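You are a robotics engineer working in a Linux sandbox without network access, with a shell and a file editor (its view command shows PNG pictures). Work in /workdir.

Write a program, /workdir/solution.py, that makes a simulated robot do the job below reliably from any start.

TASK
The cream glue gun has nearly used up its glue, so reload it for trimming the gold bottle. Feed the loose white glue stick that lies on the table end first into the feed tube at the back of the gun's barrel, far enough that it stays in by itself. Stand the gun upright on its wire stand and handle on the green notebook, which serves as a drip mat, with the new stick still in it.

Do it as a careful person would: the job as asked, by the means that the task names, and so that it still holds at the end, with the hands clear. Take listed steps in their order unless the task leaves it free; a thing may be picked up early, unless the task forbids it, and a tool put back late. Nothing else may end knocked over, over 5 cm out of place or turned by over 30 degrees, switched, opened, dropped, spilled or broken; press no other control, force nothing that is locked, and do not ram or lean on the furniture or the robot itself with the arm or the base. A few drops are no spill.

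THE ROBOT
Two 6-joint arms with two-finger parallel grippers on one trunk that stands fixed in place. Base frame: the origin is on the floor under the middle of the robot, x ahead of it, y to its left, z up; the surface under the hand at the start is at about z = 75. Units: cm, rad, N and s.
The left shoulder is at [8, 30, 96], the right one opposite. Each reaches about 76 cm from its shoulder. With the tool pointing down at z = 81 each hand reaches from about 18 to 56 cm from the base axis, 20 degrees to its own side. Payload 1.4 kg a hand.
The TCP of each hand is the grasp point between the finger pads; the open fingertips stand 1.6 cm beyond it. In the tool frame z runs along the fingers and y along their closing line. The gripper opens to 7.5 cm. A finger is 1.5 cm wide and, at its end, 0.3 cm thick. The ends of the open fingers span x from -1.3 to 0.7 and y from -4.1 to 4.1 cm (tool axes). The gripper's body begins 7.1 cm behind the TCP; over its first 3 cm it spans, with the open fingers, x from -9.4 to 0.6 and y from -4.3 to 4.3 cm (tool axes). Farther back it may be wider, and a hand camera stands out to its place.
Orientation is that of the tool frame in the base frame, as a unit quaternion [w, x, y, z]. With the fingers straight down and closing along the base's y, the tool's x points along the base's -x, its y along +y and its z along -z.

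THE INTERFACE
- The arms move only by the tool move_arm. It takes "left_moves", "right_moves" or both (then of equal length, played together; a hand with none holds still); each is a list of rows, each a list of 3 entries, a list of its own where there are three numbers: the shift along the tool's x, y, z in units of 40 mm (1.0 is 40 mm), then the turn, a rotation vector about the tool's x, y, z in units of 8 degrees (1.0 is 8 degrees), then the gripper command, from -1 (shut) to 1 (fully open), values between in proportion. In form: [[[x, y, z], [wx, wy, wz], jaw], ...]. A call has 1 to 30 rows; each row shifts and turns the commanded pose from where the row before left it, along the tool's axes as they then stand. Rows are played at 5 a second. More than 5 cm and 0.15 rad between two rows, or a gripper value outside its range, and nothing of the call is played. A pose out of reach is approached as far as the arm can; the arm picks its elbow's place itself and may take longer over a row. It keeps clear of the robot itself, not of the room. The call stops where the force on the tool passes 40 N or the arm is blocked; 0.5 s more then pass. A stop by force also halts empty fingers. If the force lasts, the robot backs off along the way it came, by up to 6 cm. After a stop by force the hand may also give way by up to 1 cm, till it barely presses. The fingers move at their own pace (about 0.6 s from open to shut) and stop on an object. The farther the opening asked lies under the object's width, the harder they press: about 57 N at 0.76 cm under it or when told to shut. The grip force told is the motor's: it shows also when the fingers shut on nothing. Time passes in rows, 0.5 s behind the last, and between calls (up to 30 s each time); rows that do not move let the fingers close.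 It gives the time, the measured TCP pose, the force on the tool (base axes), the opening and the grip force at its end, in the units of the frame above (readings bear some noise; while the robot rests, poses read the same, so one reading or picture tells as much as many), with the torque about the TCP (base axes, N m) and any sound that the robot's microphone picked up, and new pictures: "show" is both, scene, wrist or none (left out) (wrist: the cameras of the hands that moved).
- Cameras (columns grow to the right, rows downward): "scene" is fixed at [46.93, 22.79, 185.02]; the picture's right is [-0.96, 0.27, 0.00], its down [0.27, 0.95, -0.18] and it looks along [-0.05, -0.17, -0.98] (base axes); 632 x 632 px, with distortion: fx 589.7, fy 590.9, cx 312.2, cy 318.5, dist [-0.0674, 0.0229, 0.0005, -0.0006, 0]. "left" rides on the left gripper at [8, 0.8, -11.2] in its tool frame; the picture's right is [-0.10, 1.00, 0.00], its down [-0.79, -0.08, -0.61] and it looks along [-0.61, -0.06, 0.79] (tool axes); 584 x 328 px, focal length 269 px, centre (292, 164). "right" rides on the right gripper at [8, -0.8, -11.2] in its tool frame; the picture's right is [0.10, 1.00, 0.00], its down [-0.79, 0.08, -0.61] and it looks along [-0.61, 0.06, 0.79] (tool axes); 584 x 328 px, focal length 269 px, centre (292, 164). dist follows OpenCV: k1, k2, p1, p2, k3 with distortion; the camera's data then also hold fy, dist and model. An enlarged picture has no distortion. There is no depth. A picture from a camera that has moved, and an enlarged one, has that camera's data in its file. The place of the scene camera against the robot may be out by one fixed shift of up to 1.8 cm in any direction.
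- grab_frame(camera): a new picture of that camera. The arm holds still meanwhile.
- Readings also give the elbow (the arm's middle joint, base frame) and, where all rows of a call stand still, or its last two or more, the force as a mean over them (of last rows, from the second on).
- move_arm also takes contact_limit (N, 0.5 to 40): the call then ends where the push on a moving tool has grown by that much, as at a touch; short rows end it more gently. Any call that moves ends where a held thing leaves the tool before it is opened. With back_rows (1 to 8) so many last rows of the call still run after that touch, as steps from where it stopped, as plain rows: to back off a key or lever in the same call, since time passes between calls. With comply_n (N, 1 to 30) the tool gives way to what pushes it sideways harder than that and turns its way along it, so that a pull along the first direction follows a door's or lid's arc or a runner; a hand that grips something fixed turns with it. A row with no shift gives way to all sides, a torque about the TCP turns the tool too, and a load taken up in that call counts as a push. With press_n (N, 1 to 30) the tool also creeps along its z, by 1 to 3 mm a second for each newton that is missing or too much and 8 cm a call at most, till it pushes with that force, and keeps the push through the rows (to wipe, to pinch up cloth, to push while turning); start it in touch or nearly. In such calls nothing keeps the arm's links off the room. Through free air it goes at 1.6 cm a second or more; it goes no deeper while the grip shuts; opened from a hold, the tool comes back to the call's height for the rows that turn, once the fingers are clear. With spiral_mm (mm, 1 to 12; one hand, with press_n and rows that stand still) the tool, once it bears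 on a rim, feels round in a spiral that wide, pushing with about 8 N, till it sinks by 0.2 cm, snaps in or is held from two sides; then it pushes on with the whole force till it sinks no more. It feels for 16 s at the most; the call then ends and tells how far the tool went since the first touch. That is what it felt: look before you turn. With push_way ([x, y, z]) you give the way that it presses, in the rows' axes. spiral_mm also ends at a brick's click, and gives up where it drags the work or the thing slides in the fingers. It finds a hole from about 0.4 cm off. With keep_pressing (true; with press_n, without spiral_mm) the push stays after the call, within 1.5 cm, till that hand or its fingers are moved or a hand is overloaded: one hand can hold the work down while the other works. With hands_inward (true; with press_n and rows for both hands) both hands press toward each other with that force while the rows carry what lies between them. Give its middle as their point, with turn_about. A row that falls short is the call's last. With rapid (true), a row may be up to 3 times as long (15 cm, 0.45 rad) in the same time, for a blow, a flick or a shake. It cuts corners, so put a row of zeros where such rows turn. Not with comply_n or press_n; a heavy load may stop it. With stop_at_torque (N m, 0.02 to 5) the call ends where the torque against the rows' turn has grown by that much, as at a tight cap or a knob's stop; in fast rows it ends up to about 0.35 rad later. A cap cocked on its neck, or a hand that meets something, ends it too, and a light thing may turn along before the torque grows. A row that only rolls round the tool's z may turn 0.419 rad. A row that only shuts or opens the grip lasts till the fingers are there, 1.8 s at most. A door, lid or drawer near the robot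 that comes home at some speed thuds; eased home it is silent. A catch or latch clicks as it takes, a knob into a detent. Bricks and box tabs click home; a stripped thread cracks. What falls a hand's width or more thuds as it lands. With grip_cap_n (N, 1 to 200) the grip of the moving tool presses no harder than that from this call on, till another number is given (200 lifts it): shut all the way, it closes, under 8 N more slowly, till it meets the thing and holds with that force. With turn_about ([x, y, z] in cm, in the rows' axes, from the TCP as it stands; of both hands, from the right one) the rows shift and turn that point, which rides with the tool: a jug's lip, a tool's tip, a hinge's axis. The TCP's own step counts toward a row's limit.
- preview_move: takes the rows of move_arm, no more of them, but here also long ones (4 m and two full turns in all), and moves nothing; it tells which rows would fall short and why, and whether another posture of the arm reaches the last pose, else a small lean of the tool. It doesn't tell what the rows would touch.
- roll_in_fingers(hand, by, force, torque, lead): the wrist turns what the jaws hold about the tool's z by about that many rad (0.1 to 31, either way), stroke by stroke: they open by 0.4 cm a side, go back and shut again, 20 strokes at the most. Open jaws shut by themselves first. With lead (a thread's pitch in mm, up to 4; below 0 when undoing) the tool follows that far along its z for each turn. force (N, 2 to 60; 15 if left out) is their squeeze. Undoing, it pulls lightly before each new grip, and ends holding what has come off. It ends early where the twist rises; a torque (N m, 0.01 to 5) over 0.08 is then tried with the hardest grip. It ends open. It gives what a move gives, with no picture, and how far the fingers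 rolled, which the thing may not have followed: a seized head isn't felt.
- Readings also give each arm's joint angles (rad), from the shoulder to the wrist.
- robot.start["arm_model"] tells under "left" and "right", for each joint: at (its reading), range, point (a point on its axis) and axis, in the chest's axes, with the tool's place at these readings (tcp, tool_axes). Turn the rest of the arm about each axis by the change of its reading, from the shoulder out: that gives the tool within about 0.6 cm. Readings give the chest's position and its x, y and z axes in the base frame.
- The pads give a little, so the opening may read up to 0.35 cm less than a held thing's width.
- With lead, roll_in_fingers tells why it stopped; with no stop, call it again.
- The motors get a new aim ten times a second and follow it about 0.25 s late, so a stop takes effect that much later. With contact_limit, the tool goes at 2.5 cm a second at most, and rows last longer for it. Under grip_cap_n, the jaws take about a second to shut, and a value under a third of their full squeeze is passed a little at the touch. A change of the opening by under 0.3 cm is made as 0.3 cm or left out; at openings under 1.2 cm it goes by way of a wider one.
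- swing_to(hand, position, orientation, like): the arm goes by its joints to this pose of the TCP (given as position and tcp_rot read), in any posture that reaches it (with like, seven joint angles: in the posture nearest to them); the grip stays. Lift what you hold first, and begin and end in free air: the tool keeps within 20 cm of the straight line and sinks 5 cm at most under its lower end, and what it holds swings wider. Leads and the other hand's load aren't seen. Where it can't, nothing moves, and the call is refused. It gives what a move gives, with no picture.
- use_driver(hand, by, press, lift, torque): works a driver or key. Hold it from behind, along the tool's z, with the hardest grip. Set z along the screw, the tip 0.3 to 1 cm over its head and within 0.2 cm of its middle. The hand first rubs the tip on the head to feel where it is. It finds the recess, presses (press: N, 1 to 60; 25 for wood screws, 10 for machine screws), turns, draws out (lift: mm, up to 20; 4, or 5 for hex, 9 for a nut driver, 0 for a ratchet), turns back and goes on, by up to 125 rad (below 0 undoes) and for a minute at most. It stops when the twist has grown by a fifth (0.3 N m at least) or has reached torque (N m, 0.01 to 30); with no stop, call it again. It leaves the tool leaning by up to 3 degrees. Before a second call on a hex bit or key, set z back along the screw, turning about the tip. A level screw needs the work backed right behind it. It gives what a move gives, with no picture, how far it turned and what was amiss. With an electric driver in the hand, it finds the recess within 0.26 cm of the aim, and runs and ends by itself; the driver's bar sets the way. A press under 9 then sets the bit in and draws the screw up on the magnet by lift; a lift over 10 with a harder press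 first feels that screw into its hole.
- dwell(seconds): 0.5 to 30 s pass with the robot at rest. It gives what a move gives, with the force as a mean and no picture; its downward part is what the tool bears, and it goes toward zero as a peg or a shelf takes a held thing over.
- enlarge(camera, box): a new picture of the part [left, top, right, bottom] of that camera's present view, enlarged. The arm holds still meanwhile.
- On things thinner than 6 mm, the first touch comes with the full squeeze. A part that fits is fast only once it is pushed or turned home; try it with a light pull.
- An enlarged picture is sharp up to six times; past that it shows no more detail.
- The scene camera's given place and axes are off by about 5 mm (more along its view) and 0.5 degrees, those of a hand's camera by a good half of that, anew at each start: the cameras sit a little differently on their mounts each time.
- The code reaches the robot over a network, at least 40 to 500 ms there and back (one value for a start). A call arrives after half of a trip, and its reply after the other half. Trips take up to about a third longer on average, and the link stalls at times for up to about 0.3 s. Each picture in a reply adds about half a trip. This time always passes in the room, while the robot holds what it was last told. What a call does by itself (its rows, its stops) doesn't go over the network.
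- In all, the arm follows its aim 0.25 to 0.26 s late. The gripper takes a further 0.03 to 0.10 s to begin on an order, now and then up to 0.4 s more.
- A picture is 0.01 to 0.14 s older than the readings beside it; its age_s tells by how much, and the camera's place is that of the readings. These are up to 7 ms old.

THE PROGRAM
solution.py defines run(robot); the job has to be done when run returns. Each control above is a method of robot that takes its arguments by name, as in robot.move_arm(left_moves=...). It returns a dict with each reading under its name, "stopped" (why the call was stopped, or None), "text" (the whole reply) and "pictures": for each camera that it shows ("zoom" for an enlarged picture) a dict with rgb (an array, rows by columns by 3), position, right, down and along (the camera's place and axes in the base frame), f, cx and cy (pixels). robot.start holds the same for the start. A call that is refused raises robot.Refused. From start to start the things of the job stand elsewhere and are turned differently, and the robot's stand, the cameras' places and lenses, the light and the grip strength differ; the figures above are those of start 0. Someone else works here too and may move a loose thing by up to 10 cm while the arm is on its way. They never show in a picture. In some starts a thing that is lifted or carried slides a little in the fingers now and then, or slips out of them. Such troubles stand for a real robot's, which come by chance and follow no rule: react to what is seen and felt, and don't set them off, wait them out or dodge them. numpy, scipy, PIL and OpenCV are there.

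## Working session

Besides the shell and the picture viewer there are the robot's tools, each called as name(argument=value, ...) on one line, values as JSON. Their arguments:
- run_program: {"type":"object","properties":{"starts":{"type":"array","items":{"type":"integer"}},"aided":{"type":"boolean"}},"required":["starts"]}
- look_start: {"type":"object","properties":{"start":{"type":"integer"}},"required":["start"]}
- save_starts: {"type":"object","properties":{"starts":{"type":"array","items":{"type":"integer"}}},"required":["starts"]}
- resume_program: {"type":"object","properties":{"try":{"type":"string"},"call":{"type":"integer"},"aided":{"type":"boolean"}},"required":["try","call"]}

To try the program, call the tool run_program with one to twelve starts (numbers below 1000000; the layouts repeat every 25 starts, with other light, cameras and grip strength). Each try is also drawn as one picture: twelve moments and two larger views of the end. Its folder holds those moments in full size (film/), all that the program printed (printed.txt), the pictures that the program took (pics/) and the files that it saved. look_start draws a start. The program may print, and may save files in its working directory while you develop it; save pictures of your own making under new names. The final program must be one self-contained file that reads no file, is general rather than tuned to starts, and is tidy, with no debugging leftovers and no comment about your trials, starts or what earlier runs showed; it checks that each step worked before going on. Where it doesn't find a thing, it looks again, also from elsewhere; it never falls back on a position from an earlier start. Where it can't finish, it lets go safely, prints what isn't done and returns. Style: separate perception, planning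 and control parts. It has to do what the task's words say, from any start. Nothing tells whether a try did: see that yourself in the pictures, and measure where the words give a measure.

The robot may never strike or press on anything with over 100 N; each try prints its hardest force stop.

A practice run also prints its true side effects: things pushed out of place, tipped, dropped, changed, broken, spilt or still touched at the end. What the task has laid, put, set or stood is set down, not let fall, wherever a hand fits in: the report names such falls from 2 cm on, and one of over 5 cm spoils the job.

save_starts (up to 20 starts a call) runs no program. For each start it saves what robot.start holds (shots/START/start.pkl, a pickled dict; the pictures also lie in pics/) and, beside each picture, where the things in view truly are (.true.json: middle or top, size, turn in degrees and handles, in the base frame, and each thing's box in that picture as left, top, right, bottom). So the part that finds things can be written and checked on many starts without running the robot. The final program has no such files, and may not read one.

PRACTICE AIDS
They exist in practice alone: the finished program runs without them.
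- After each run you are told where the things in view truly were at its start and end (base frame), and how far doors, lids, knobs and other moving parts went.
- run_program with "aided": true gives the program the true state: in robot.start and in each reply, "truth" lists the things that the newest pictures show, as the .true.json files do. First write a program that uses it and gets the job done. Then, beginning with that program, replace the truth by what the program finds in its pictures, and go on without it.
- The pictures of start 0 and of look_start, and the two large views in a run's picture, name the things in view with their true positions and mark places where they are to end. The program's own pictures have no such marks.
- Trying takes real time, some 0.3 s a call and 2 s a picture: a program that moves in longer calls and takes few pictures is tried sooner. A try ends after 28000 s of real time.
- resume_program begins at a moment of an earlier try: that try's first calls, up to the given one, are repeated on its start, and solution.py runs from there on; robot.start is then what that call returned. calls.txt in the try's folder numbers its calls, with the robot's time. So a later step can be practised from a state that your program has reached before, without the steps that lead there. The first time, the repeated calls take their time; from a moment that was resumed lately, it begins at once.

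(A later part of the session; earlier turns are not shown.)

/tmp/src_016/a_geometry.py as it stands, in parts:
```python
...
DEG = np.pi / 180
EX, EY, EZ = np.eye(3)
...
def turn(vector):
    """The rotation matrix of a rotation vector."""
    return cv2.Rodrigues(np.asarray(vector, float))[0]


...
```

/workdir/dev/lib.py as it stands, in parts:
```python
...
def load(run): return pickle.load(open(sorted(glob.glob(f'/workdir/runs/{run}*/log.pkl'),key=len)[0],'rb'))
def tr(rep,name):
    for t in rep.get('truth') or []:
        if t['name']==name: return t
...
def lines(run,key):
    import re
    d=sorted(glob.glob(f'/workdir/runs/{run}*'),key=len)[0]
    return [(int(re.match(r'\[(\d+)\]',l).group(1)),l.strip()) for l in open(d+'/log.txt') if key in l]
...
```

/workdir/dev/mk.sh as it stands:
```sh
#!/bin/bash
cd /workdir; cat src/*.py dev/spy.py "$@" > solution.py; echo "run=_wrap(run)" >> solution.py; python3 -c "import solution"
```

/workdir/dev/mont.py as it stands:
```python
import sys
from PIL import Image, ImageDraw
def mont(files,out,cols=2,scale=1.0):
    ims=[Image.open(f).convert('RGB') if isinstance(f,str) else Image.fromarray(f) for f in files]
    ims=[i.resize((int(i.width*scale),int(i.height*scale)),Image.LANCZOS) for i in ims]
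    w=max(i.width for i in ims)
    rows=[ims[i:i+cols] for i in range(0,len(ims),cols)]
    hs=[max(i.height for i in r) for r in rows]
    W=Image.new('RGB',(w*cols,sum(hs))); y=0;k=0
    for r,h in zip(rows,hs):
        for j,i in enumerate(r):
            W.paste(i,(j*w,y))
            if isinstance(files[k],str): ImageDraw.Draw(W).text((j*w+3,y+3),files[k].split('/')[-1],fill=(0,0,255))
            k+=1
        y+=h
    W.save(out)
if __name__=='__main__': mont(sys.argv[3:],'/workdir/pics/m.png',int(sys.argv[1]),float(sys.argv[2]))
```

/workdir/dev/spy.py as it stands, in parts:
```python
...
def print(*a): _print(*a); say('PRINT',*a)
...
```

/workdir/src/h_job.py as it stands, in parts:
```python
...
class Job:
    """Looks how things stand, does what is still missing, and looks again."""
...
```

run_program(starts=[0,1,2,3], aided=true)

```text
start 0: the program ran to its end; ended at 154 s after 141 calls; force stops 0; side effects: none; picture: runs/047_start0/film.png
truly, at the start (base frame, cm): glue stick middle [50.0, -27.0, 75.5], turned 0.0 degrees; glue gun feed tube top [57.0, -6.2, 84.9], turned 0.0 degrees; glue gun middle [57.0, -7.3, 81.4], turned -90.0 degrees; notebook middle [54.6, 34.2, 75.6], turned 164.0 degrees; glue gun trigger middle [57.0, -8.4, 79.4], slid to -0.0 (shut 0.0, open 1.4); wooden gift tag middle [64.5, -39.0, 75.1], turned -78.0 degrees; red satin ribbon middle [70.0, -26.6, 75.2], its own corners [[58.4, -25.2, 75.0], [58.7, -28.9, 75.0], [81.4, -27.5, 75.7], [81.4, -24.2, 75.1]], 100% lying open; gold rhinestone strip middle [71.4, -20.9, 75.1], its own corners [[60.1, -21.8, 75.1], [60.3, -23.2, 75.1], [82.9, -20.7, 75.1], [82.7, -19.2, 75.1]], 100% lying open; box lid middle [67.5, -51.0, 80.2], turned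 -84.0 degrees; wire stand middle [57.0, -0.8, 76.0], turned to -0.0 degrees (shut 0.0, open 62.0); gift box middle [67.5, -51.0, 77.6], turned -84.0 degrees; silver rhinestone strip middle [70.2, 8.0, 75.1], its own corners [[59.6, 11.7, 75.1], [59.2, 10.2, 75.1], [81.1, 5.1, 75.1], [81.5, 6.6, 75.1]], 100% lying open; gold rosette middle [77.5, -31.0, 75.4], turned -80.0 degrees; silver rosette middle [80.0, -35.5, 75.4], turned -60.0 degrees; glue stick cup middle [66.5, -63.5, 78.0], turned -90.0 degrees
truly, at the end (base frame, cm): glue stick middle [58.2, 36.5, 88.8], turned -166.0 degrees; glue gun feed tube top [55.1, 33.3, 86.2], turned 136.0 degrees; glue gun middle [55.8, 34.1, 82.7], turned 46.0 degrees; notebook middle [54.6, 34.2, 75.6], turned 163.0 degrees; heat switch middle [58.6, 34.5, 83.3], slid to 0.0 (shut 0.0, open 0.6); glue gun trigger middle [56.6, 34.9, 80.7], slid to -0.0 (shut 0.0, open 1.4); wire stand middle [51.3, 29.4, 77.3], turned to -0.0 degrees (shut 0.0, open 62.0); box lid middle [67.5, -51.0, 80.2], turned -84.0 degrees; wooden gift tag middle [64.5, -39.0, 75.1], turned -78.0 degrees
truly, parts that move: glue gun trigger slides from 0 (shut) to 14 (open) mm: -0 at the start, -0 to -0 on the way, -0 at the end; wire stand turns from 0 (shut) to 62 (open) degrees: -0 at the start, -0 to 0.3 on the way, -0 at the end; heat switch slides from 0 (shut) to 6 (open) mm: 0 at the start, 0 to 0 on the way, 0 at the end; dial turns from 0 (shut) to 355 (open) degrees: 0 at the start, 0 to 0 on the way, 0 at the end
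fault f_topple(1)
Trouble: the glue gun has slipped out of the fingers.
Done: the stick is 3.9 cm deep in the gun, which stands on the notebook.

start 1: the program ran to its end; ended at 205 s after 141 calls; force stops 0; side effects: none; picture: runs/047_start1/film.png
truly, at the start (base frame, cm): glue stick middle [45.0, -27.0, 75.5], turned 0.0 degrees; glue gun feed tube top [52.0, -6.2, 84.9], turned 0.0 degrees; glue gun middle [52.0, -7.3, 81.4], turned -90.0 degrees; notebook middle [55.2, 37.8, 75.6], turned -155.0 degrees; heat switch middle [50.3, -9.5, 82.0], slid to 0.0 (shut 0.0, open 0.6); wooden gift tag middle [59.5, -39.0, 75.1], turned -78.0 degrees; glue gun trigger middle [52.0, -8.4, 79.4], slid to -0.0 (shut 0.0, open 1.4); red satin ribbon middle [65.0, -26.6, 75.2], its own corners [[53.4, -25.2, 75.0], [53.7, -28.9, 75.0], [76.4, -27.5, 75.7], [76.4, -24.2, 75.1]], 100% lying open; gold rhinestone strip middle [66.4, -20.9, 75.1], its own corners [[55.1, -21.8, 75.1], [55.3, -23.2, 75.1], [77.9, -20.7, 75.1], [77.7, -19.2, 75.1]], 100% lying open; box lid middle [62.5, -51.0, 80.2], turned -84.0 degrees; gift box middle [62.5, -51.0, 77.6], turned -84.0 degrees; wire stand middle [52.0, -0.8, 76.0], turned to -0.0 degrees (shut 0.0, open 62.0); gold rosette middle [72.5, -31.0, 75.4], turned -80.0 degrees; silver rhinestone strip middle [65.2, 8.0, 75.1], its own corners [[54.6, 11.7, 75.1], [54.2, 10.2, 75.1], [76.1, 5.1, 75.1], [76.5, 6.6, 75.1]], 100% lying open; silver rosette middle [75.0, -35.5, 75.4], turned -60.0 degrees; paint dish middle [72.0, 52.0, 76.7], turned -90.0 degrees
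truly, at the end (base frame, cm): glue stick middle [57.9, 34.7, 88.9], turned 73.0 degrees; glue gun feed tube top [54.6, 37.7, 86.2], turned 48.0 degrees; glue gun middle [55.4, 37.0, 82.7], turned -42.0 degrees; notebook middle [55.2, 37.8, 75.6], turned -155.0 degrees; wire stand middle [50.6, 41.3, 77.3], turned to -0.0 degrees (shut 0.0, open 62.0); heat switch middle [56.0, 34.3, 83.3], slid to 0.0 (shut 0.0, open 0.6); box lid middle [62.5, -51.0, 80.2], turned -84.0 degrees; wooden gift tag middle [59.5, -39.0, 75.1], turned -78.0 degrees; gift box middle [62.5, -51.0, 77.6], turned -84.0 degrees; glue stick cup middle [61.5, -63.5, 78.0], turned -90.0 degrees
truly, parts that move: heat switch slides from 0 (shut) to 6 (open) mm: 0 at the start, 0 to 0 on the way, 0 at the end; glue gun trigger slides from 0 (shut) to 14 (open) mm: -0 at the start, -0 to -0 on the way, -0 at the end; wire stand turns from 0 (shut) to 62 (open) degrees: -0 at the start, -0 to 0.2 on the way, -0 at the end; dial turns from 0 (shut) to 355 (open) degrees: 0 at the start, 0 to 0 on the way, 0 at the end
fault f_topple(-1)
Trouble: the glue gun has slipped out of the fingers.
Done: the stick is 3.8 cm deep in the gun, which stands on the notebook.

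start 2: the program ran to its end; ended at 173 s after 149 calls; force stops 0; side effects: none; picture: runs/047_start2/film.png
truly, at the start (base frame, cm): glue stick middle [45.0, -27.0, 75.5], turned 0.0 degrees; glue gun feed tube top [52.0, -6.2, 84.9], turned 0.0 degrees; glue gun middle [52.0, -7.3, 81.4], turned -90.0 degrees; notebook middle [45.8, 27.0, 75.6], turned 114.0 degrees; heat switch middle [50.3, -9.5, 82.0], slid to 0.0 (shut 0.0, open 0.6); wooden gift tag middle [59.5, -39.0, 75.1], turned -78.0 degrees; glue gun trigger middle [52.0, -8.4, 79.4], slid to -0.0 (shut 0.0, open 1.4); red satin ribbon middle [65.0, -26.6, 75.2], its own corners [[53.4, -25.2, 75.0], [53.7, -28.9, 75.0], [76.4, -27.5, 75.7], [76.4, -24.2, 75.1]], 100% lying open; gold rhinestone strip middle [66.4, -20.9, 75.1], its own corners [[55.1, -21.8, 75.1], [55.3, -23.2, 75.1], [77.9, -20.7, 75.1], [77.7, -19.2, 75.1]], 100% lying open; box lid middle [62.5, -51.0, 80.2], turned -84.0 degrees; gift box middle [62.5, -51.0, 77.6], turned -84.0 degrees; wire stand middle [52.0, -0.8, 76.0], turned to -0.0 degrees (shut 0.0, open 62.0); gold rosette middle [72.5, -31.0, 75.4], turned -80.0 degrees; silver rhinestone strip middle [65.2, 8.0, 75.1], its own corners [[54.6, 11.7, 75.1], [54.2, 10.2, 75.1], [76.1, 5.1, 75.1], [76.5, 6.6, 75.1]], 100% lying open; silver rosette middle [75.0, -35.5, 75.4], turned -60.0 degrees; paint dish middle [72.0, 52.0, 76.7], turned -90.0 degrees
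truly, at the end (base frame, cm): glue stick middle [50.3, 27.2, 88.7], turned -172.0 degrees; glue gun feed tube top [46.0, 27.6, 86.2], turned 86.0 degrees; glue gun middle [47.0, 27.5, 82.7], turned -4.0 degrees; notebook middle [45.8, 27.0, 75.6], turned 114.0 degrees; wire stand middle [40.6, 27.9, 77.3], turned to -0.0 degrees (shut 0.0, open 62.0); heat switch middle [49.1, 25.7, 83.3], slid to 0.0 (shut 0.0, open 0.6); glue gun trigger middle [48.2, 27.4, 80.7], slid to -0.0 (shut 0.0, open 1.4); box lid middle [62.5, -51.0, 80.2], turned -84.0 degrees; wooden gift tag middle [59.5, -39.0, 75.1], turned -78.0 degrees; gift box middle [62.5, -51.0, 77.6], turned -84.0 degrees; glue stick cup middle [61.5, -63.5, 78.0], turned -90.0 degrees
truly, parts that move: heat switch slides from 0 (shut) to 6 (open) mm: 0 at the start, 0 to 0 on the way, 0 at the end; glue gun trigger slides from 0 (shut) to 14 (open) mm: -0 at the start, -0 to -0 on the way, -0 at the end; wire stand turns from 0 (shut) to 62 (open) degrees: -0 at the start, -0 to 0.8 on the way, -0 at the end
fault f_topple(-1)
Trouble: the glue gun has slipped out of the fingers.
Done: the stick is 4.0 cm deep in the gun, which stands on the notebook.

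start 3: the program ran to its end; ended at 208 s after 138 calls; force stops 0; side effects: none; picture: runs/047_start3/film.png
truly, at the start (base frame, cm): glue stick middle [45.0, -27.0, 75.5], turned 0.0 degrees; glue gun feed tube top [52.0, -6.2, 84.9], turned 0.0 degrees; glue gun middle [52.0, -7.3, 81.4], turned -90.0 degrees; notebook middle [47.3, 25.0, 75.6], turned -122.0 degrees; heat switch middle [50.3, -9.5, 82.0], slid to 0.0 (shut 0.0, open 0.6); wooden gift tag middle [59.5, -39.0, 75.1], turned -78.0 degrees; glue gun trigger middle [52.0, -8.4, 79.4], slid to -0.0 (shut 0.0, open 1.4); red satin ribbon middle [65.0, -26.6, 75.2], its own corners [[53.4, -25.2, 75.0], [53.7, -28.9, 75.0], [76.4, -27.5, 75.7], [76.4, -24.2, 75.1]], 100% lying open; gold rhinestone strip middle [66.4, -20.9, 75.1], its own corners [[55.1, -21.8, 75.1], [55.3, -23.2, 75.1], [77.9, -20.7, 75.1], [77.7, -19.2, 75.1]], 100% lying open; box lid middle [62.5, -51.0, 80.2], turned -84.0 degrees; gift box middle [62.5, -51.0, 77.6], turned -84.0 degrees; wire stand middle [52.0, -0.8, 76.0], turned to -0.0 degrees (shut 0.0, open 62.0); gold rosette middle [72.5, -31.0, 75.4], turned -80.0 degrees; silver rhinestone strip middle [65.2, 8.0, 75.1], its own corners [[54.6, 11.7, 75.1], [54.2, 10.2, 75.1], [76.1, 5.1, 75.1], [76.5, 6.6, 75.1]], 100% lying open; silver rosette middle [75.0, -35.5, 75.4], turned -60.0 degrees; paint dish middle [72.0, 52.0, 76.7], turned -90.0 degrees
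truly, at the end (base frame, cm): glue stick middle [49.6, 21.0, 88.9], turned 92.0 degrees; glue gun feed tube top [47.3, 24.9, 86.2], turned 30.0 degrees; glue gun middle [47.8, 23.9, 82.7], turned -60.0 degrees; notebook middle [47.3, 25.0, 75.6], turned -122.0 degrees; wire stand middle [44.6, 29.5, 77.3], turned to -0.0 degrees (shut 0.0, open 62.0); heat switch middle [47.5, 21.2, 83.3], slid to 0.0 (shut 0.0, open 0.6); glue gun trigger middle [48.4, 22.9, 80.7], slid to -0.0 (shut 0.0, open 1.4); box lid middle [62.5, -51.0, 80.2], turned -84.0 degrees; wooden gift tag middle [59.5, -39.0, 75.1], turned -78.0 degrees; gift box middle [62.5, -51.0, 77.6], turned -84.0 degrees; glue stick cup middle [61.5, -63.5, 78.0], turned -90.0 degrees
truly, parts that move: heat switch slides from 0 (shut) to 6 (open) mm: 0 at the start, 0 to 0 on the way, 0 at the end; glue gun trigger slides from 0 (shut) to 14 (open) mm: -0 at the start, -0 to -0 on the way, -0 at the end; wire stand turns from 0 (shut) to 62 (open) degrees: -0 at the start, -0 to 0.1 on the way, -0 at the end
fault f_topple(-1)
Trouble: the glue gun has slipped out of the fingers.
Done: the stick is 3.8 cm deep in the gun, which stands on the notebook.
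```

```bash
cd /workdir/dev; export OMP_NUM_THREADS=1; python3 ev.py 047 | grep -v Trouble; python3 - <<'E'
from lib import *
for k in range(4):
    L=load(f'047_start{k}'); print(k,'most tilt',max(tr(r,'glue gun')['tilt'] for n,r in L if tr(r,'glue gun')))
E
cat > pushed.py <<'E'

def run(robot):
    job=Job(robot); job.pushes=1; job.run()
E
sh mk.sh dev/pushed.py; grep grab_frame ../runs/037_start408/calls.txt | tr '\n' ';'; echo; grep grab_frame ../runs/021_start50/calls.txt | tr '\n' ';'; wc -l ../runs/021_start50/calls.txt; tail -2 ../runs/021_start50/log.txt
```

```text
047_start0 142c 153s depth 3.83 tilt 0 z 82.7 feet 1.6 noz 0.2 yaw 136 stand -0.0 moved: red.ribbon 1.9/-3, gold.strip 2.2/7
047_start1 142c 202s depth 3.80 tilt 0 z 82.7 feet 2.0 noz 0.4 yaw 48 stand -0.0 moved: red.ribbon 3.0/-2, gold.strip 1.8/3, silver.strip 1.1/-4
047_start2 150c 172s depth 3.96 tilt 0 z 82.7 feet 1.7 noz 1.3 yaw 86 stand -0.0 moved: red.ribbon 2.5/85, silver.strip 0.7/-2
047_start3 139c 205s depth 3.76 tilt 0 z 82.7 feet 2.0 noz 1.0 yaw 30 stand -0.0 moved: red.ribbon 2.3/-3, gold.strip 1.0/2
0 most tilt 9
1 most tilt 5
2 most tilt 18
3 most tilt 5
1 0.1 s grab_frame;2 0.3 s grab_frame;3 0.4 s grab_frame;4 0.6 s grab_frame;6 4.0 s grab_frame;10 8.1 s grab_frame;27 24.6 s grab_frame;91 104.7 s grab_frame;96 110.2 s grab_frame;101 118.1 s grab_frame;105 122.7 s grab_frame;109 127.7 s grab_frame;113 133.2 s grab_frame;118 139.3 s grab_frame;120 142.1 s grab_frame;157 190.6 s grab_frame;159 194.0 s grab_frame;199 245.0 s grab_frame;202 248.5 s grab_frame;247 297.0 s grab_frame;
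1 0.1 s grab_frame;2 0.5 s grab_frame;3 0.9 s grab_frame;4 1.2 s grab_frame;8 9.7 s grab_frame;28 31.6 s grab_frame;83 103.1 s grab_frame;94 120.4 s grab_frame;96 124.7 s grab_frame;133 181.7 s grab_frame;136 186.0 s grab_frame;152 206.2 s grab_frame;180 247.8 s grab_frame;181 ../runs/021_start50/calls.txt
[181] final 1.87 0.56
[181] PRINT Done: the stick is 4.1 cm deep in the gun, which stands on the notebook.
```

resume_program(try="021_start50", call=94, aided=true)

```text
start 50: the program ran to its end; ended at 246 s after 90 calls; force stops 0; side effects: none; picture: runs/048_start50/film.png
truly, at the start (base frame, cm): glue stick middle [50.0, -27.0, 75.5], turned 0.0 degrees; glue gun feed tube top [57.0, -6.2, 84.9], turned 0.0 degrees; glue gun middle [57.0, -7.3, 81.4], turned -90.0 degrees; notebook middle [54.6, 34.2, 75.6], turned 164.0 degrees; glue gun trigger middle [57.0, -8.4, 79.4], slid to -0.0 (shut 0.0, open 1.4); wooden gift tag middle [64.5, -39.0, 75.1], turned -78.0 degrees; red satin ribbon middle [70.0, -26.6, 75.2], its own corners [[58.4, -25.2, 75.0], [58.7, -28.9, 75.0], [81.4, -27.5, 75.7], [81.4, -24.2, 75.1]], 100% lying open; gold rhinestone strip middle [71.4, -20.9, 75.1], its own corners [[60.1, -21.8, 75.1], [60.3, -23.2, 75.1], [82.9, -20.7, 75.1], [82.7, -19.2, 75.1]], 100% lying open; box lid middle [67.5, -51.0, 80.2], turned -84.0 degrees; wire stand middle [57.0, -0.8, 76.0], turned to -0.0 degrees (shut 0.0, open 62.0); gift box middle [67.5, -51.0, 77.6], turned -84.0 degrees; silver rhinestone strip middle [70.2, 8.0, 75.1], its own corners [[59.6, 11.7, 75.1], [59.2, 10.2, 75.1], [81.1, 5.1, 75.1], [81.5, 6.6, 75.1]], 100% lying open; gold rosette middle [77.5, -31.0, 75.4], turned -80.0 degrees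; silver rosette middle [80.0, -35.5, 75.4], turned -60.0 degrees; glue stick cup middle [66.5, -63.5, 78.0], turned -90.0 degrees
truly, at the end (base frame, cm): glue stick middle [57.1, 37.1, 88.6], turned -150.0 degrees; glue gun feed tube top [54.1, 34.1, 86.2], turned 136.0 degrees; glue gun middle [54.9, 34.9, 82.7], turned 46.0 degrees; notebook middle [54.6, 34.2, 75.6], turned 164.0 degrees; heat switch middle [57.6, 35.3, 83.3], slid to 0.0 (shut 0.0, open 0.6); glue gun trigger middle [55.7, 35.7, 80.7], slid to -0.0 (shut 0.0, open 1.4); wire stand middle [50.4, 30.2, 77.3], turned to 0.3 degrees (shut 0.0, open 62.0); box lid middle [67.5, -51.0, 80.2], turned -84.0 degrees; wooden gift tag middle [64.5, -39.0, 75.1], turned -78.0 degrees
truly, parts that move: glue gun trigger slides from 0 (shut) to 14 (open) mm: -0 at the start, -0 to -0 on the way, -0 at the end; wire stand turns from 0 (shut) to 62 (open) degrees: -0 at the start, -0 to 0.4 on the way, 0.3 at the end; heat switch slides from 0 (shut) to 6 (open) mm: 0 at the start, 0 to 0 on the way, 0 at the end; dial turns from 0 (shut) to 355 (open) degrees: 0 at the start, 0 to 0 on the way, 0 at the end
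Done: the stick is 3.9 cm deep in the gun, which stands on the notebook.
```

resume_program(try="037_start408", call=91, aided=true)

```text
start 408: the program ran to its end; ended at 1163 s after 896 calls; force stops 0; side effects: glue gun tipped; gold trim was pushed out of place; glue gun was dropped, not set down; glue gun was let fall 10 cm into its place; picture: runs/049_start408/film.png
truly, at the start (base frame, cm): glue stick middle [50.0, -27.0, 75.5], turned 0.0 degrees; glue gun feed tube top [57.0, -6.2, 84.9], turned 0.0 degrees; glue gun middle [57.0, -7.3, 81.4], turned -90.0 degrees; notebook middle [56.6, 24.5, 75.6], turned -7.0 degrees; glue gun trigger middle [57.0, -8.4, 79.4], slid to -0.0 (shut 0.0, open 1.4); wooden gift tag middle [64.5, -39.0, 75.1], turned -78.0 degrees; red satin ribbon middle [70.0, -26.6, 75.2], its own corners [[58.4, -25.2, 75.0], [58.7, -28.9, 75.0], [81.4, -27.5, 75.7], [81.4, -24.2, 75.1]], 100% lying open; gold rhinestone strip middle [71.4, -20.9, 75.1], its own corners [[60.1, -21.8, 75.1], [60.3, -23.2, 75.1], [82.9, -20.7, 75.1], [82.7, -19.2, 75.1]], 100% lying open; box lid middle [67.5, -51.0, 80.2], turned -84.0 degrees; wire stand middle [57.0, -0.8, 76.0], turned to -0.0 degrees (shut 0.0, open 62.0); gift box middle [67.5, -51.0, 77.6], turned -84.0 degrees; silver rhinestone strip middle [70.2, 8.0, 75.1], its own corners [[59.6, 11.7, 75.1], [59.2, 10.2, 75.1], [81.1, 5.1, 75.1], [81.5, 6.6, 75.1]], 100% lying open; glue stick cup middle [66.5, -63.5, 78.0], turned -90.0 degrees
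truly, at the end (base frame, cm): glue stick middle [59.6, -23.0, 76.4], turned 3.0 degrees; glue gun feed tube top [59.7, -17.9, 76.8], turned 89.0 degrees; glue gun middle [56.2, -16.9, 76.8], turned -122.0 degrees; notebook middle [56.6, 24.5, 75.6], turned -7.0 degrees; box lid middle [67.5, -51.0, 80.2], turned -84.0 degrees; gold rhinestone strip middle [57.3, -23.1, 75.1], its own corners [[48.4, -16.1, 75.1], [47.6, -17.3, 75.1], [65.9, -30.6, 75.1], [66.8, -29.4, 75.1]], 100% lying open; wooden gift tag middle [65.0, -39.7, 75.1], turned -81.0 degrees; red satin ribbon middle [62.7, -30.1, 75.3], its own corners [[53.2, -23.0, 75.0], [51.6, -26.1, 75.1], [72.3, -36.7, 75.3], [73.8, -33.8, 75.0]], 100% lying open; glue gun trigger middle [53.9, -16.9, 76.8], slid to -0.0 (shut 0.0, open 1.4)
truly, parts that move: glue gun trigger slides from 0 (shut) to 14 (open) mm: -0 at the start, -0 to -0 on the way, -0 at the end; wire stand turns from 0 (shut) to 62 (open) degrees: -0 at the start, -0 to 1.1 on the way, 0 at the end; heat switch slides from 0 (shut) to 6 (open) mm: 0 at the start, 0 to 0 on the way, 0 at the end; red socket switch turns from -11 (shut) to 11 (open) degrees: 11 at the start, 11 to 11 on the way, 11 at the end
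Trouble: the glue gun has slipped out of the fingers.
Trouble: the glue gun has slipped out of the fingers.
Trouble: the glue gun has slipped out of the fingers.
Trouble: the glue gun has slipped out of the fingers.
Trouble: the glue gun has slipped out of the fingers.
Trouble: the glue gun has slipped out of the fingers.
Not done: the stick is not in the gun, and the gun is not on the notebook.
```

```bash
cd /workdir/dev; export OMP_NUM_THREADS=1; python3 ev.py 048 049 | grep -v Trouble; grep -h "heard\|STOP" ../runs/04[89]*/log.txt | cut -c1-100; python3 - <<'E'
from lib import *
for run in ('048_start50','049_start408'):
    L=load(run)
    for i,l in lines(run,'lifted'):
        g=[tr(L[k][1],'glue gun') for k in (i-2,i-1,i)]
        if not all(g) or g[0]['tilt']<60: continue
        R=turn(EZ*(g[0]['yaw']+90)*DEG); print(run,i,[R.T@(np.array(x['centre'])-g[0]['centre']) for x in g[1:]])
E
head -14 ../runs/049_start408/log.txt | cut -c1-150
```

```text
048_start50 91c 244s depth 4.13 tilt 0 z 82.7 feet 2.0 noz 0.7 yaw 136 stand 0.3 moved: gold.strip 1.5/-4
     Done: the stick is 3.9 cm deep in the gun, which stands on the notebook.
049_start408 897c 1163s depth 3.88 tilt 92 z 76.8 feet -38.2 noz -19.9 yaw -32 stand 0.0 moved: wooden.tag 0.9/-3, red.ribbon 7.7/57, gold.strip 13.9/47
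[145] STOPPED stopped in row 5 (right hand): the held thing left the tool; the commanded pose is now
[325] STOPPED stopped in row 5 (right hand): the held thing left the tool; the commanded pose is now
[351] STOPPED stopped in row 2 (right hand): the held thing left the tool; the commanded pose is now
[351] TEXT heard: thud, thud
[412] STOPPED stopped in row 5 (right hand): the held thing left the tool; the commanded pose is now
[824] STOPPED stopped in row 4 (right hand): the held thing left the tool; the commanded pose is now
[890] STOPPED stopped in row 5 (right hand): the held thing left the tool; the commanded pose is now
048_start50 19 [array([0., 0., 0.]), array([-0.35,  0.22,  6.7 ])]
049_start408 53 [array([-0.32, -0.46,  0.  ]), array([-1.53, -1.69,  6.3 ])]
049_start408 97 [array([-0.22, -0.87,  0.  ]), array([-0.78, -1.6 ,  6.9 ])]
049_start408 145 [array([-0.23, -0.6 ,  0.  ]), array([-1.72, -1.82,  0.  ])]
049_start408 168 [array([-0.16, -0.56,  0.  ]), array([-0.68, -1.32,  7.6 ])]
049_start408 206 [array([-0.37, -0.69,  0.  ]), array([-0.89, -1.54,  7.1 ])]
049_start408 243 [array([-0.37, -0.69,  0.  ]), array([-1.02, -1.49,  7.4 ])]
049_start408 288 [array([-0.13, -0.48,  0.  ]), array([-0.7 , -1.47,  7.6 ])]
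049_start408 325 [array([-0.28, -0.65,  0.  ]), array([-1.24, -1.47,  0.  ])]
049_start408 349 [array([-0.5 , -0.63,  0.  ]), array([-0.83, -1.41,  7.3 ])]
049_start408 374 [array([-0.65, -0.91,  0.  ]), array([-0.81, -1.68,  7.4 ])]
049_start408 412 [array([-0.67, -1.01,  0.  ]), array([-1.87, -2.11, -0.1 ])]
049_start408 436 [array([-0.48, -0.75,  0.1 ]), array([-1.25, -1.8 ,  7.8 ])]
049_start408 476 [array([-0.6 , -0.73,  0.  ]), array([-1.05, -1.72,  7.3 ])]
049_start408 514 [array([-0.47, -0.76,  0.  ]), array([-0.96, -1.66,  7.5 ])]
049_start408 552 [array([-0.69, -0.78,  0.  ]), array([-1.36, -1.79,  7.4 ])]
049_start408 590 [array([-0.55, -0.82,  0.  ]), array([-1.05, -1.72,  7.4 ])]
049_start408 630 [array([-0.55, -0.82,  0.  ]), array([-1.16, -1.55,  7.5 ])]
049_start408 669 [array([-0.53, -1.04,  0.  ]), array([-0.86, -1.83,  7.5 ])]
049_start408 709 [array([-0.67, -1.01,  0.  ]), array([-1.22, -1.82,  7.  ])]
049_start408 749 [array([-0.55, -1.03,  0.  ]), array([-0.98, -1.87,  7.5 ])]
049_start408 789 [array([-0.65, -1.23,  0.  ]), array([-0.86, -1.83,  8.1 ])]
049_start408 824 [array([-0.37, -1.29,  0.1 ]), array([-1.03, -1.94,  0.  ])]
049_start408 849 [array([-0.22, -0.96,  0.1 ]), array([-1. , -1.8,  7.9])]
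049_start408 890 [array([-0.5, -0.9,  0. ]), array([-1.62, -2.31, -0.1 ])]
[5] gun_at 0.17 0.0 [61.92 -6.83 81.34] -16.48 1.68 ([65.7, -8.4, 76.9], -11.0, 92)
[6] gun_at 0.21 0.43 [ 68.33 -10.9   81.33] 125.62 4.81 ([65.7, -8.4, 76.9], -11.0, 92)
[10] gun_at 0.16 0.0 [61.92 -6.83 81.35] -16.46 1.52 ([65.7, -8.4, 76.9], -11.0, 92)
[11] gun_at 0.22 0.45 [ 68.33 -10.9   81.34] 125.64 4.68 ([65.7, -8.4, 76.9], -11.0, 92)
[15] gun_at 0.16 0.0 [61.86 -6.78 81.37] -16.77 0.85 ([65.7, -8.4, 76.9], -11.0, 92)
[16] gun_at 0.21 0.42 [ 68.33 -10.88  81.33] 125.76 4.52 ([65.7, -8.4, 76.9], -11.0, 92)
[19] gun_at 0.4 0.0 [64.32 -9.79 76.86] -17.06 92.96 ([65.7, -8.4, 76.9], -11.0, 92)
[20] gun_at 0.37 0.0 [ 89.1  -50.95  76.94] 52.56 93.02 ([65.7, -8.4, 76.9], -11.0, 92)
[23] gun_at 0.19 0.43 [ 88.58 -51.42  76.96] 64.39 92.97 ([65.7, -8.4, 76.9], -11.0, 92)
[24] gun_at 0.15 0.45 [68.91 23.13 81.39] 110.91 0.31 ([65.7, -8.4, 76.9], -11.0, 92)
[27] gun_at 0.35 0.0 [67.87 57.32 81.34] -61.75 1.65 ([65.7, -8.4, 76.9], -11.0, 92)
[28] gun_at 0.26 0.43 [55.96 10.39 81.4 ] -143.77 0.33 ([65.7, -8.4, 76.9], -11.0, 92)
[32] gun_at 0.59 0.94 [65.61 -7.77 76.8 ] -9.88 92.3 ([65.7, -8.4, 76.9], -11.0, 92)
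[33] righting False [-0.6 -4.5  3.5] [0.88 0.13 0.46] [ 52.24 -12.3   77.2 ] -10.0 93.0
```

```bash
cd /workdir; ls; ls src dev bak runs | head -200; wc -l src/*.py solution.py
```

```text
bak
dev
ds.pkl
ds2.pkl
pics
runs
shots
solution.py
src
start0
bak:
solution_022.py
solution_029.py
solution_037.py
src_016
src_018
src_021
src_029
src_034
src_035
src_036

dev:
base.py
body.py
books.pkl
cord.pkl
de.py
de2.py
de3.py
de4.py
de5.py
depth.pkl
ds.py
ds2.py
e1.py
e12.py
e13.py
e2.py
e3.py
e4.py
e5.py
e6.py
e7.py
e8.py
e9.py
ev.py
faults.py
final.py
firstlast.py
g1.pkl
g1.py
g2.py
g3.py
g4.py
g5.py
g6.py
g7.py
g8.py
gauge.pkl
ge.py
hg.py
kin.py
letgo.py
lib.py
mk.sh
mkds.py
mont.py
none.py
p1.py
p10.py
p2.py
p3.py
p4.py
p5.py
p6.py
p7.py
p8.py
p9.py
plan1.py
probe.py
pushed.py
r1.py
rg.py
seq.py
spy.py
sub.py
sv.py
t1.py
t10.py
t11.py
t12.py
t13.py
t14.py
t15.py
t16.py
t17.py
t18.py
t19.py
t2.py
t20.py
t3.py
t30.py
t31.py
t32.py
t33.py
t34.py
t35.py
t4.py
t40.py
t41.py
t42.py
t43.py
t44.py
t45.py
t46.py
t47.py
t48.py
t49.py
t5.py
t50.py
t51.py
t6.py
t7.py
t8.py
t9.py
t_grid.py
t_right.py
topview.py
v1.py
v2.py
v3.py

runs:
002_start0
003_start0
004_start0
005_start2
006_start0
006_start6
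007_start1
007_start2
007_start4
007_start6
007_start7
007_start8
008_start2
008_start6
008_start8
009_start6
009_start8
010_start8
011_start0
011_start6
012_start1
012_start2
012_start3
012_start4
012_start5
012_start7
013_start5
014_start1
015_start1
015_start10
015_start11
015_start12
015_start3
015_start8
015_start9
016_start25
016_start26
016_start27
016_start28
016_start29
016_start30
016_start31
016_start32
016_start33
016_start34
016_start35
016_start36
017_start29
018_start50
018_start51
018_start52
018_start53
018_start54
018_start55
018_start56
018_start57
018_start58
018_start59
021_start50
021_start51
021_start52
021_start53
021_start54
021_start55
021_start56
021_start57
021_start58
021_start59
022_start75
022_start76
022_start77
022_start78
023_start0
024_start51
025_start51
026_start51
   110 src/a_geometry.py
   148 src/b_shapes.py
   253 src/c_track.py
   242 src/d1_find.py
   170 src/d2_feed.py
    93 src/e_arm.py
   190 src/f_plan.py
   173 src/g_control.py
   568 src/h_job.py
  1991 solution.py
  3938 total
```

```bash
cd /workdir; ls runs/049_start408 | head; grep -n righting runs/049_start408/log.txt | head -60; cat dev/pushed.py; cat dev/mk.sh; cat dev/final.py
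```

```text
calls.txt
film
film.png
log.pkl
log.txt
pics
printed.txt
solution.py
14:[33] righting False [-0.6 -4.5  3.5] [0.88 0.13 0.46] [ 52.24 -12.3   77.2 ] -10.0 93.0
33:[79] righting False [-0.6 -4.5  3.5] [ 0.95 -0.06  0.3 ] [ 52.24 -17.3   77.2 ] -10.0 93.0
49:[129] righting False [-0.6 -4.5  3.5] [0.98 0.12 0.12] [ 52.1  -16.18  77.2 ] -20.0 93.0
59:[154] righting False [-0.6 -4.5  3.5] [0.98 0.12 0.12] [ 52.1  -16.18  77.2 ] -20.0 93.0
77:[192] righting False [-0.6 -4.5  3.5] [0.98 0.12 0.12] [ 52.1  -16.18  77.2 ] -20.0 93.0
94:[228] righting False [-0.6 -4.5  3.5] [0.98 0.12 0.12] [ 52.1  -16.18  77.2 ] -20.0 93.0
114:[270] righting False [-0.6 -4.5  3.5] [0.98 0.12 0.12] [ 52.1  -16.18  77.2 ] -20.0 93.0
131:[311] righting False [-0.6 -4.5  3.5] [0.98 0.12 0.12] [ 52.1  -16.18  77.2 ] -20.0 93.0
141:[334] righting False [-0.6 -4.5  3.5] [0.98 0.12 0.12] [ 52.1  -16.18  77.2 ] -20.0 93.0
152:[359] righting False [-0.6 -4.5  3.5] [0.98 0.12 0.12] [ 52.16 -15.06  77.2 ] -30.0 93.0
170:[398] righting False [-0.6 -4.5  3.5] [0.98 0.12 0.12] [ 52.16 -15.06  77.2 ] -30.0 93.0
180:[421] righting False [-0.6 -4.5  3.5] [0.98 0.12 0.12] [ 52.16 -15.06  77.2 ] -30.0 93.0
198:[461] righting False [-0.6 -4.5  3.5] [0.98 0.12 0.12] [ 52.16 -15.06  77.2 ] -30.0 93.0
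217:[500] righting False [-0.6 -4.5  3.5] [0.98 0.12 0.12] [ 52.16 -15.06  77.2 ] -30.0 93.0
236:[538] righting False [-0.6 -4.5  3.5] [0.98 0.12 0.12] [ 52.16 -15.06  77.2 ] -30.0 93.0
255:[576] righting False [-0.6 -4.5  3.5] [0.98 0.12 0.12] [ 52.16 -15.06  77.2 ] -30.0 93.0
273:[615] righting False [-0.6 -4.5  3.5] [0.98 0.12 0.12] [ 52.16 -15.06  77.2 ] -30.0 93.0
292:[654] righting False [-0.6 -4.5  3.5] [0.98 0.12 0.12] [ 52.16 -15.06  77.2 ] -30.0 93.0
310:[694] righting False [-0.6 -4.5  3.5] [0.98 0.12 0.12] [ 52.16 -15.06  77.2 ] -30.0 93.0
329:[733] righting False [-0.6 -4.5  3.5] [0.98 0.12 0.12] [ 52.16 -15.06  77.2 ] -30.0 93.0
348:[774] righting False [-0.6 -4.5  3.5] [0.98 0.12 0.12] [ 52.16 -15.06  77.2 ] -30.0 93.0
363:[809] righting False [-0.6 -4.5  3.5] [0.98 0.12 0.12] [ 52.16 -15.06  77.2 ] -30.0 93.0
373:[833] righting False [-0.6 -4.5  3.5] [0.98 0.12 0.12] [ 52.16 -15.06  77.2 ] -30.0 93.0
392:[874] righting False [-0.6 -4.5  3.5] [0.98 0.12 0.12] [ 52.16 -15.06  77.2 ] -30.0 93.0

def run(robot):
    job=Job(robot); job.pushes=1; job.run()
#!/bin/bash
cd /workdir; cat src/*.py dev/spy.py "$@" > solution.py; echo "run=_wrap(run)" >> solution.py; python3 -c "import solution"
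import glob,re,ast,sys
text=''.join(open(f).read() for f in sorted(glob.glob('/workdir/src/*.py')))
text=''.join(l for l in text.splitlines(True) if not re.match(r'\s*say\(',l)).rstrip()+'\n'
assert 'say(' not in text and 'tdepth' not in text and 'gt()' not in text and 'truth' not in text
tree=ast.parse(text)
loads={n.id for n in ast.walk(tree) if isinstance(n,ast.Name) and isinstance(n.ctx,ast.Load)}
attrs={n.attr for n in ast.walk(tree) if isinstance(n,ast.Attribute) and isinstance(n.ctx,ast.Load)}
for n in ast.walk(tree):
    if isinstance(n,(ast.Import,ast.ImportFrom)):
        for a in n.names:
            if (a.asname or a.name) not in loads: print('unused import',a.name)
    if isinstance(n,(ast.FunctionDef,ast.ClassDef)) and not n.name.startswith('__') and n.name not in loads|attrs: print('unused def',n.name)
    if isinstance(n,ast.Attribute) and isinstance(n.ctx,ast.Store) and n.attr not in attrs: print('unused attr',n.attr,n.lineno)
    if isinstance(n,ast.FunctionDef):
        ld={m.id for m in ast.walk(n) if isinstance(m,ast.Name) and isinstance(m.ctx,ast.Load)}
        for m in ast.walk(n):
            if isinstance(m,ast.Name) and isinstance(m.ctx,ast.Store) and m.id not in ld and m.id!='_': print('unused local',n.name,m.id)
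        for a in n.args.args:
            if a.arg not in ld and a.arg not in('self','cls'): print('unused arg',n.name,a.arg)
for n in tree.body:
    if isinstance(n,ast.Assign):
        for m in ast.walk(n):
            if isinstance(m,ast.Name) and isinstance(m.ctx,ast.Store) and m.id not in loads: print('unused global',m.id)
import builtins
stores={n.id for n in ast.walk(tree) if isinstance(n,ast.Name) and isinstance(n.ctx,ast.Store)}|{n.name for n in ast.walk(tree) if isinstance(n,(ast.FunctionDef,ast.ClassDef,ast.ExceptHandler))}|{n.arg for n in ast.walk(tree) if isinstance(n,ast.arg)}|{a.asname or a.name for n in ast.walk(tree) if isinstance(n,(ast.Import,ast.ImportFrom)) for a in n.names}
print('undefined',loads-stores-set(dir(builtins)))
for i,l in enumerate(text.splitlines(),1):
    if len(l)>120: print('long',i,len(l))
open('/workdir/solution.py','w').write(text); print(len(text.splitlines()),'lines')
```

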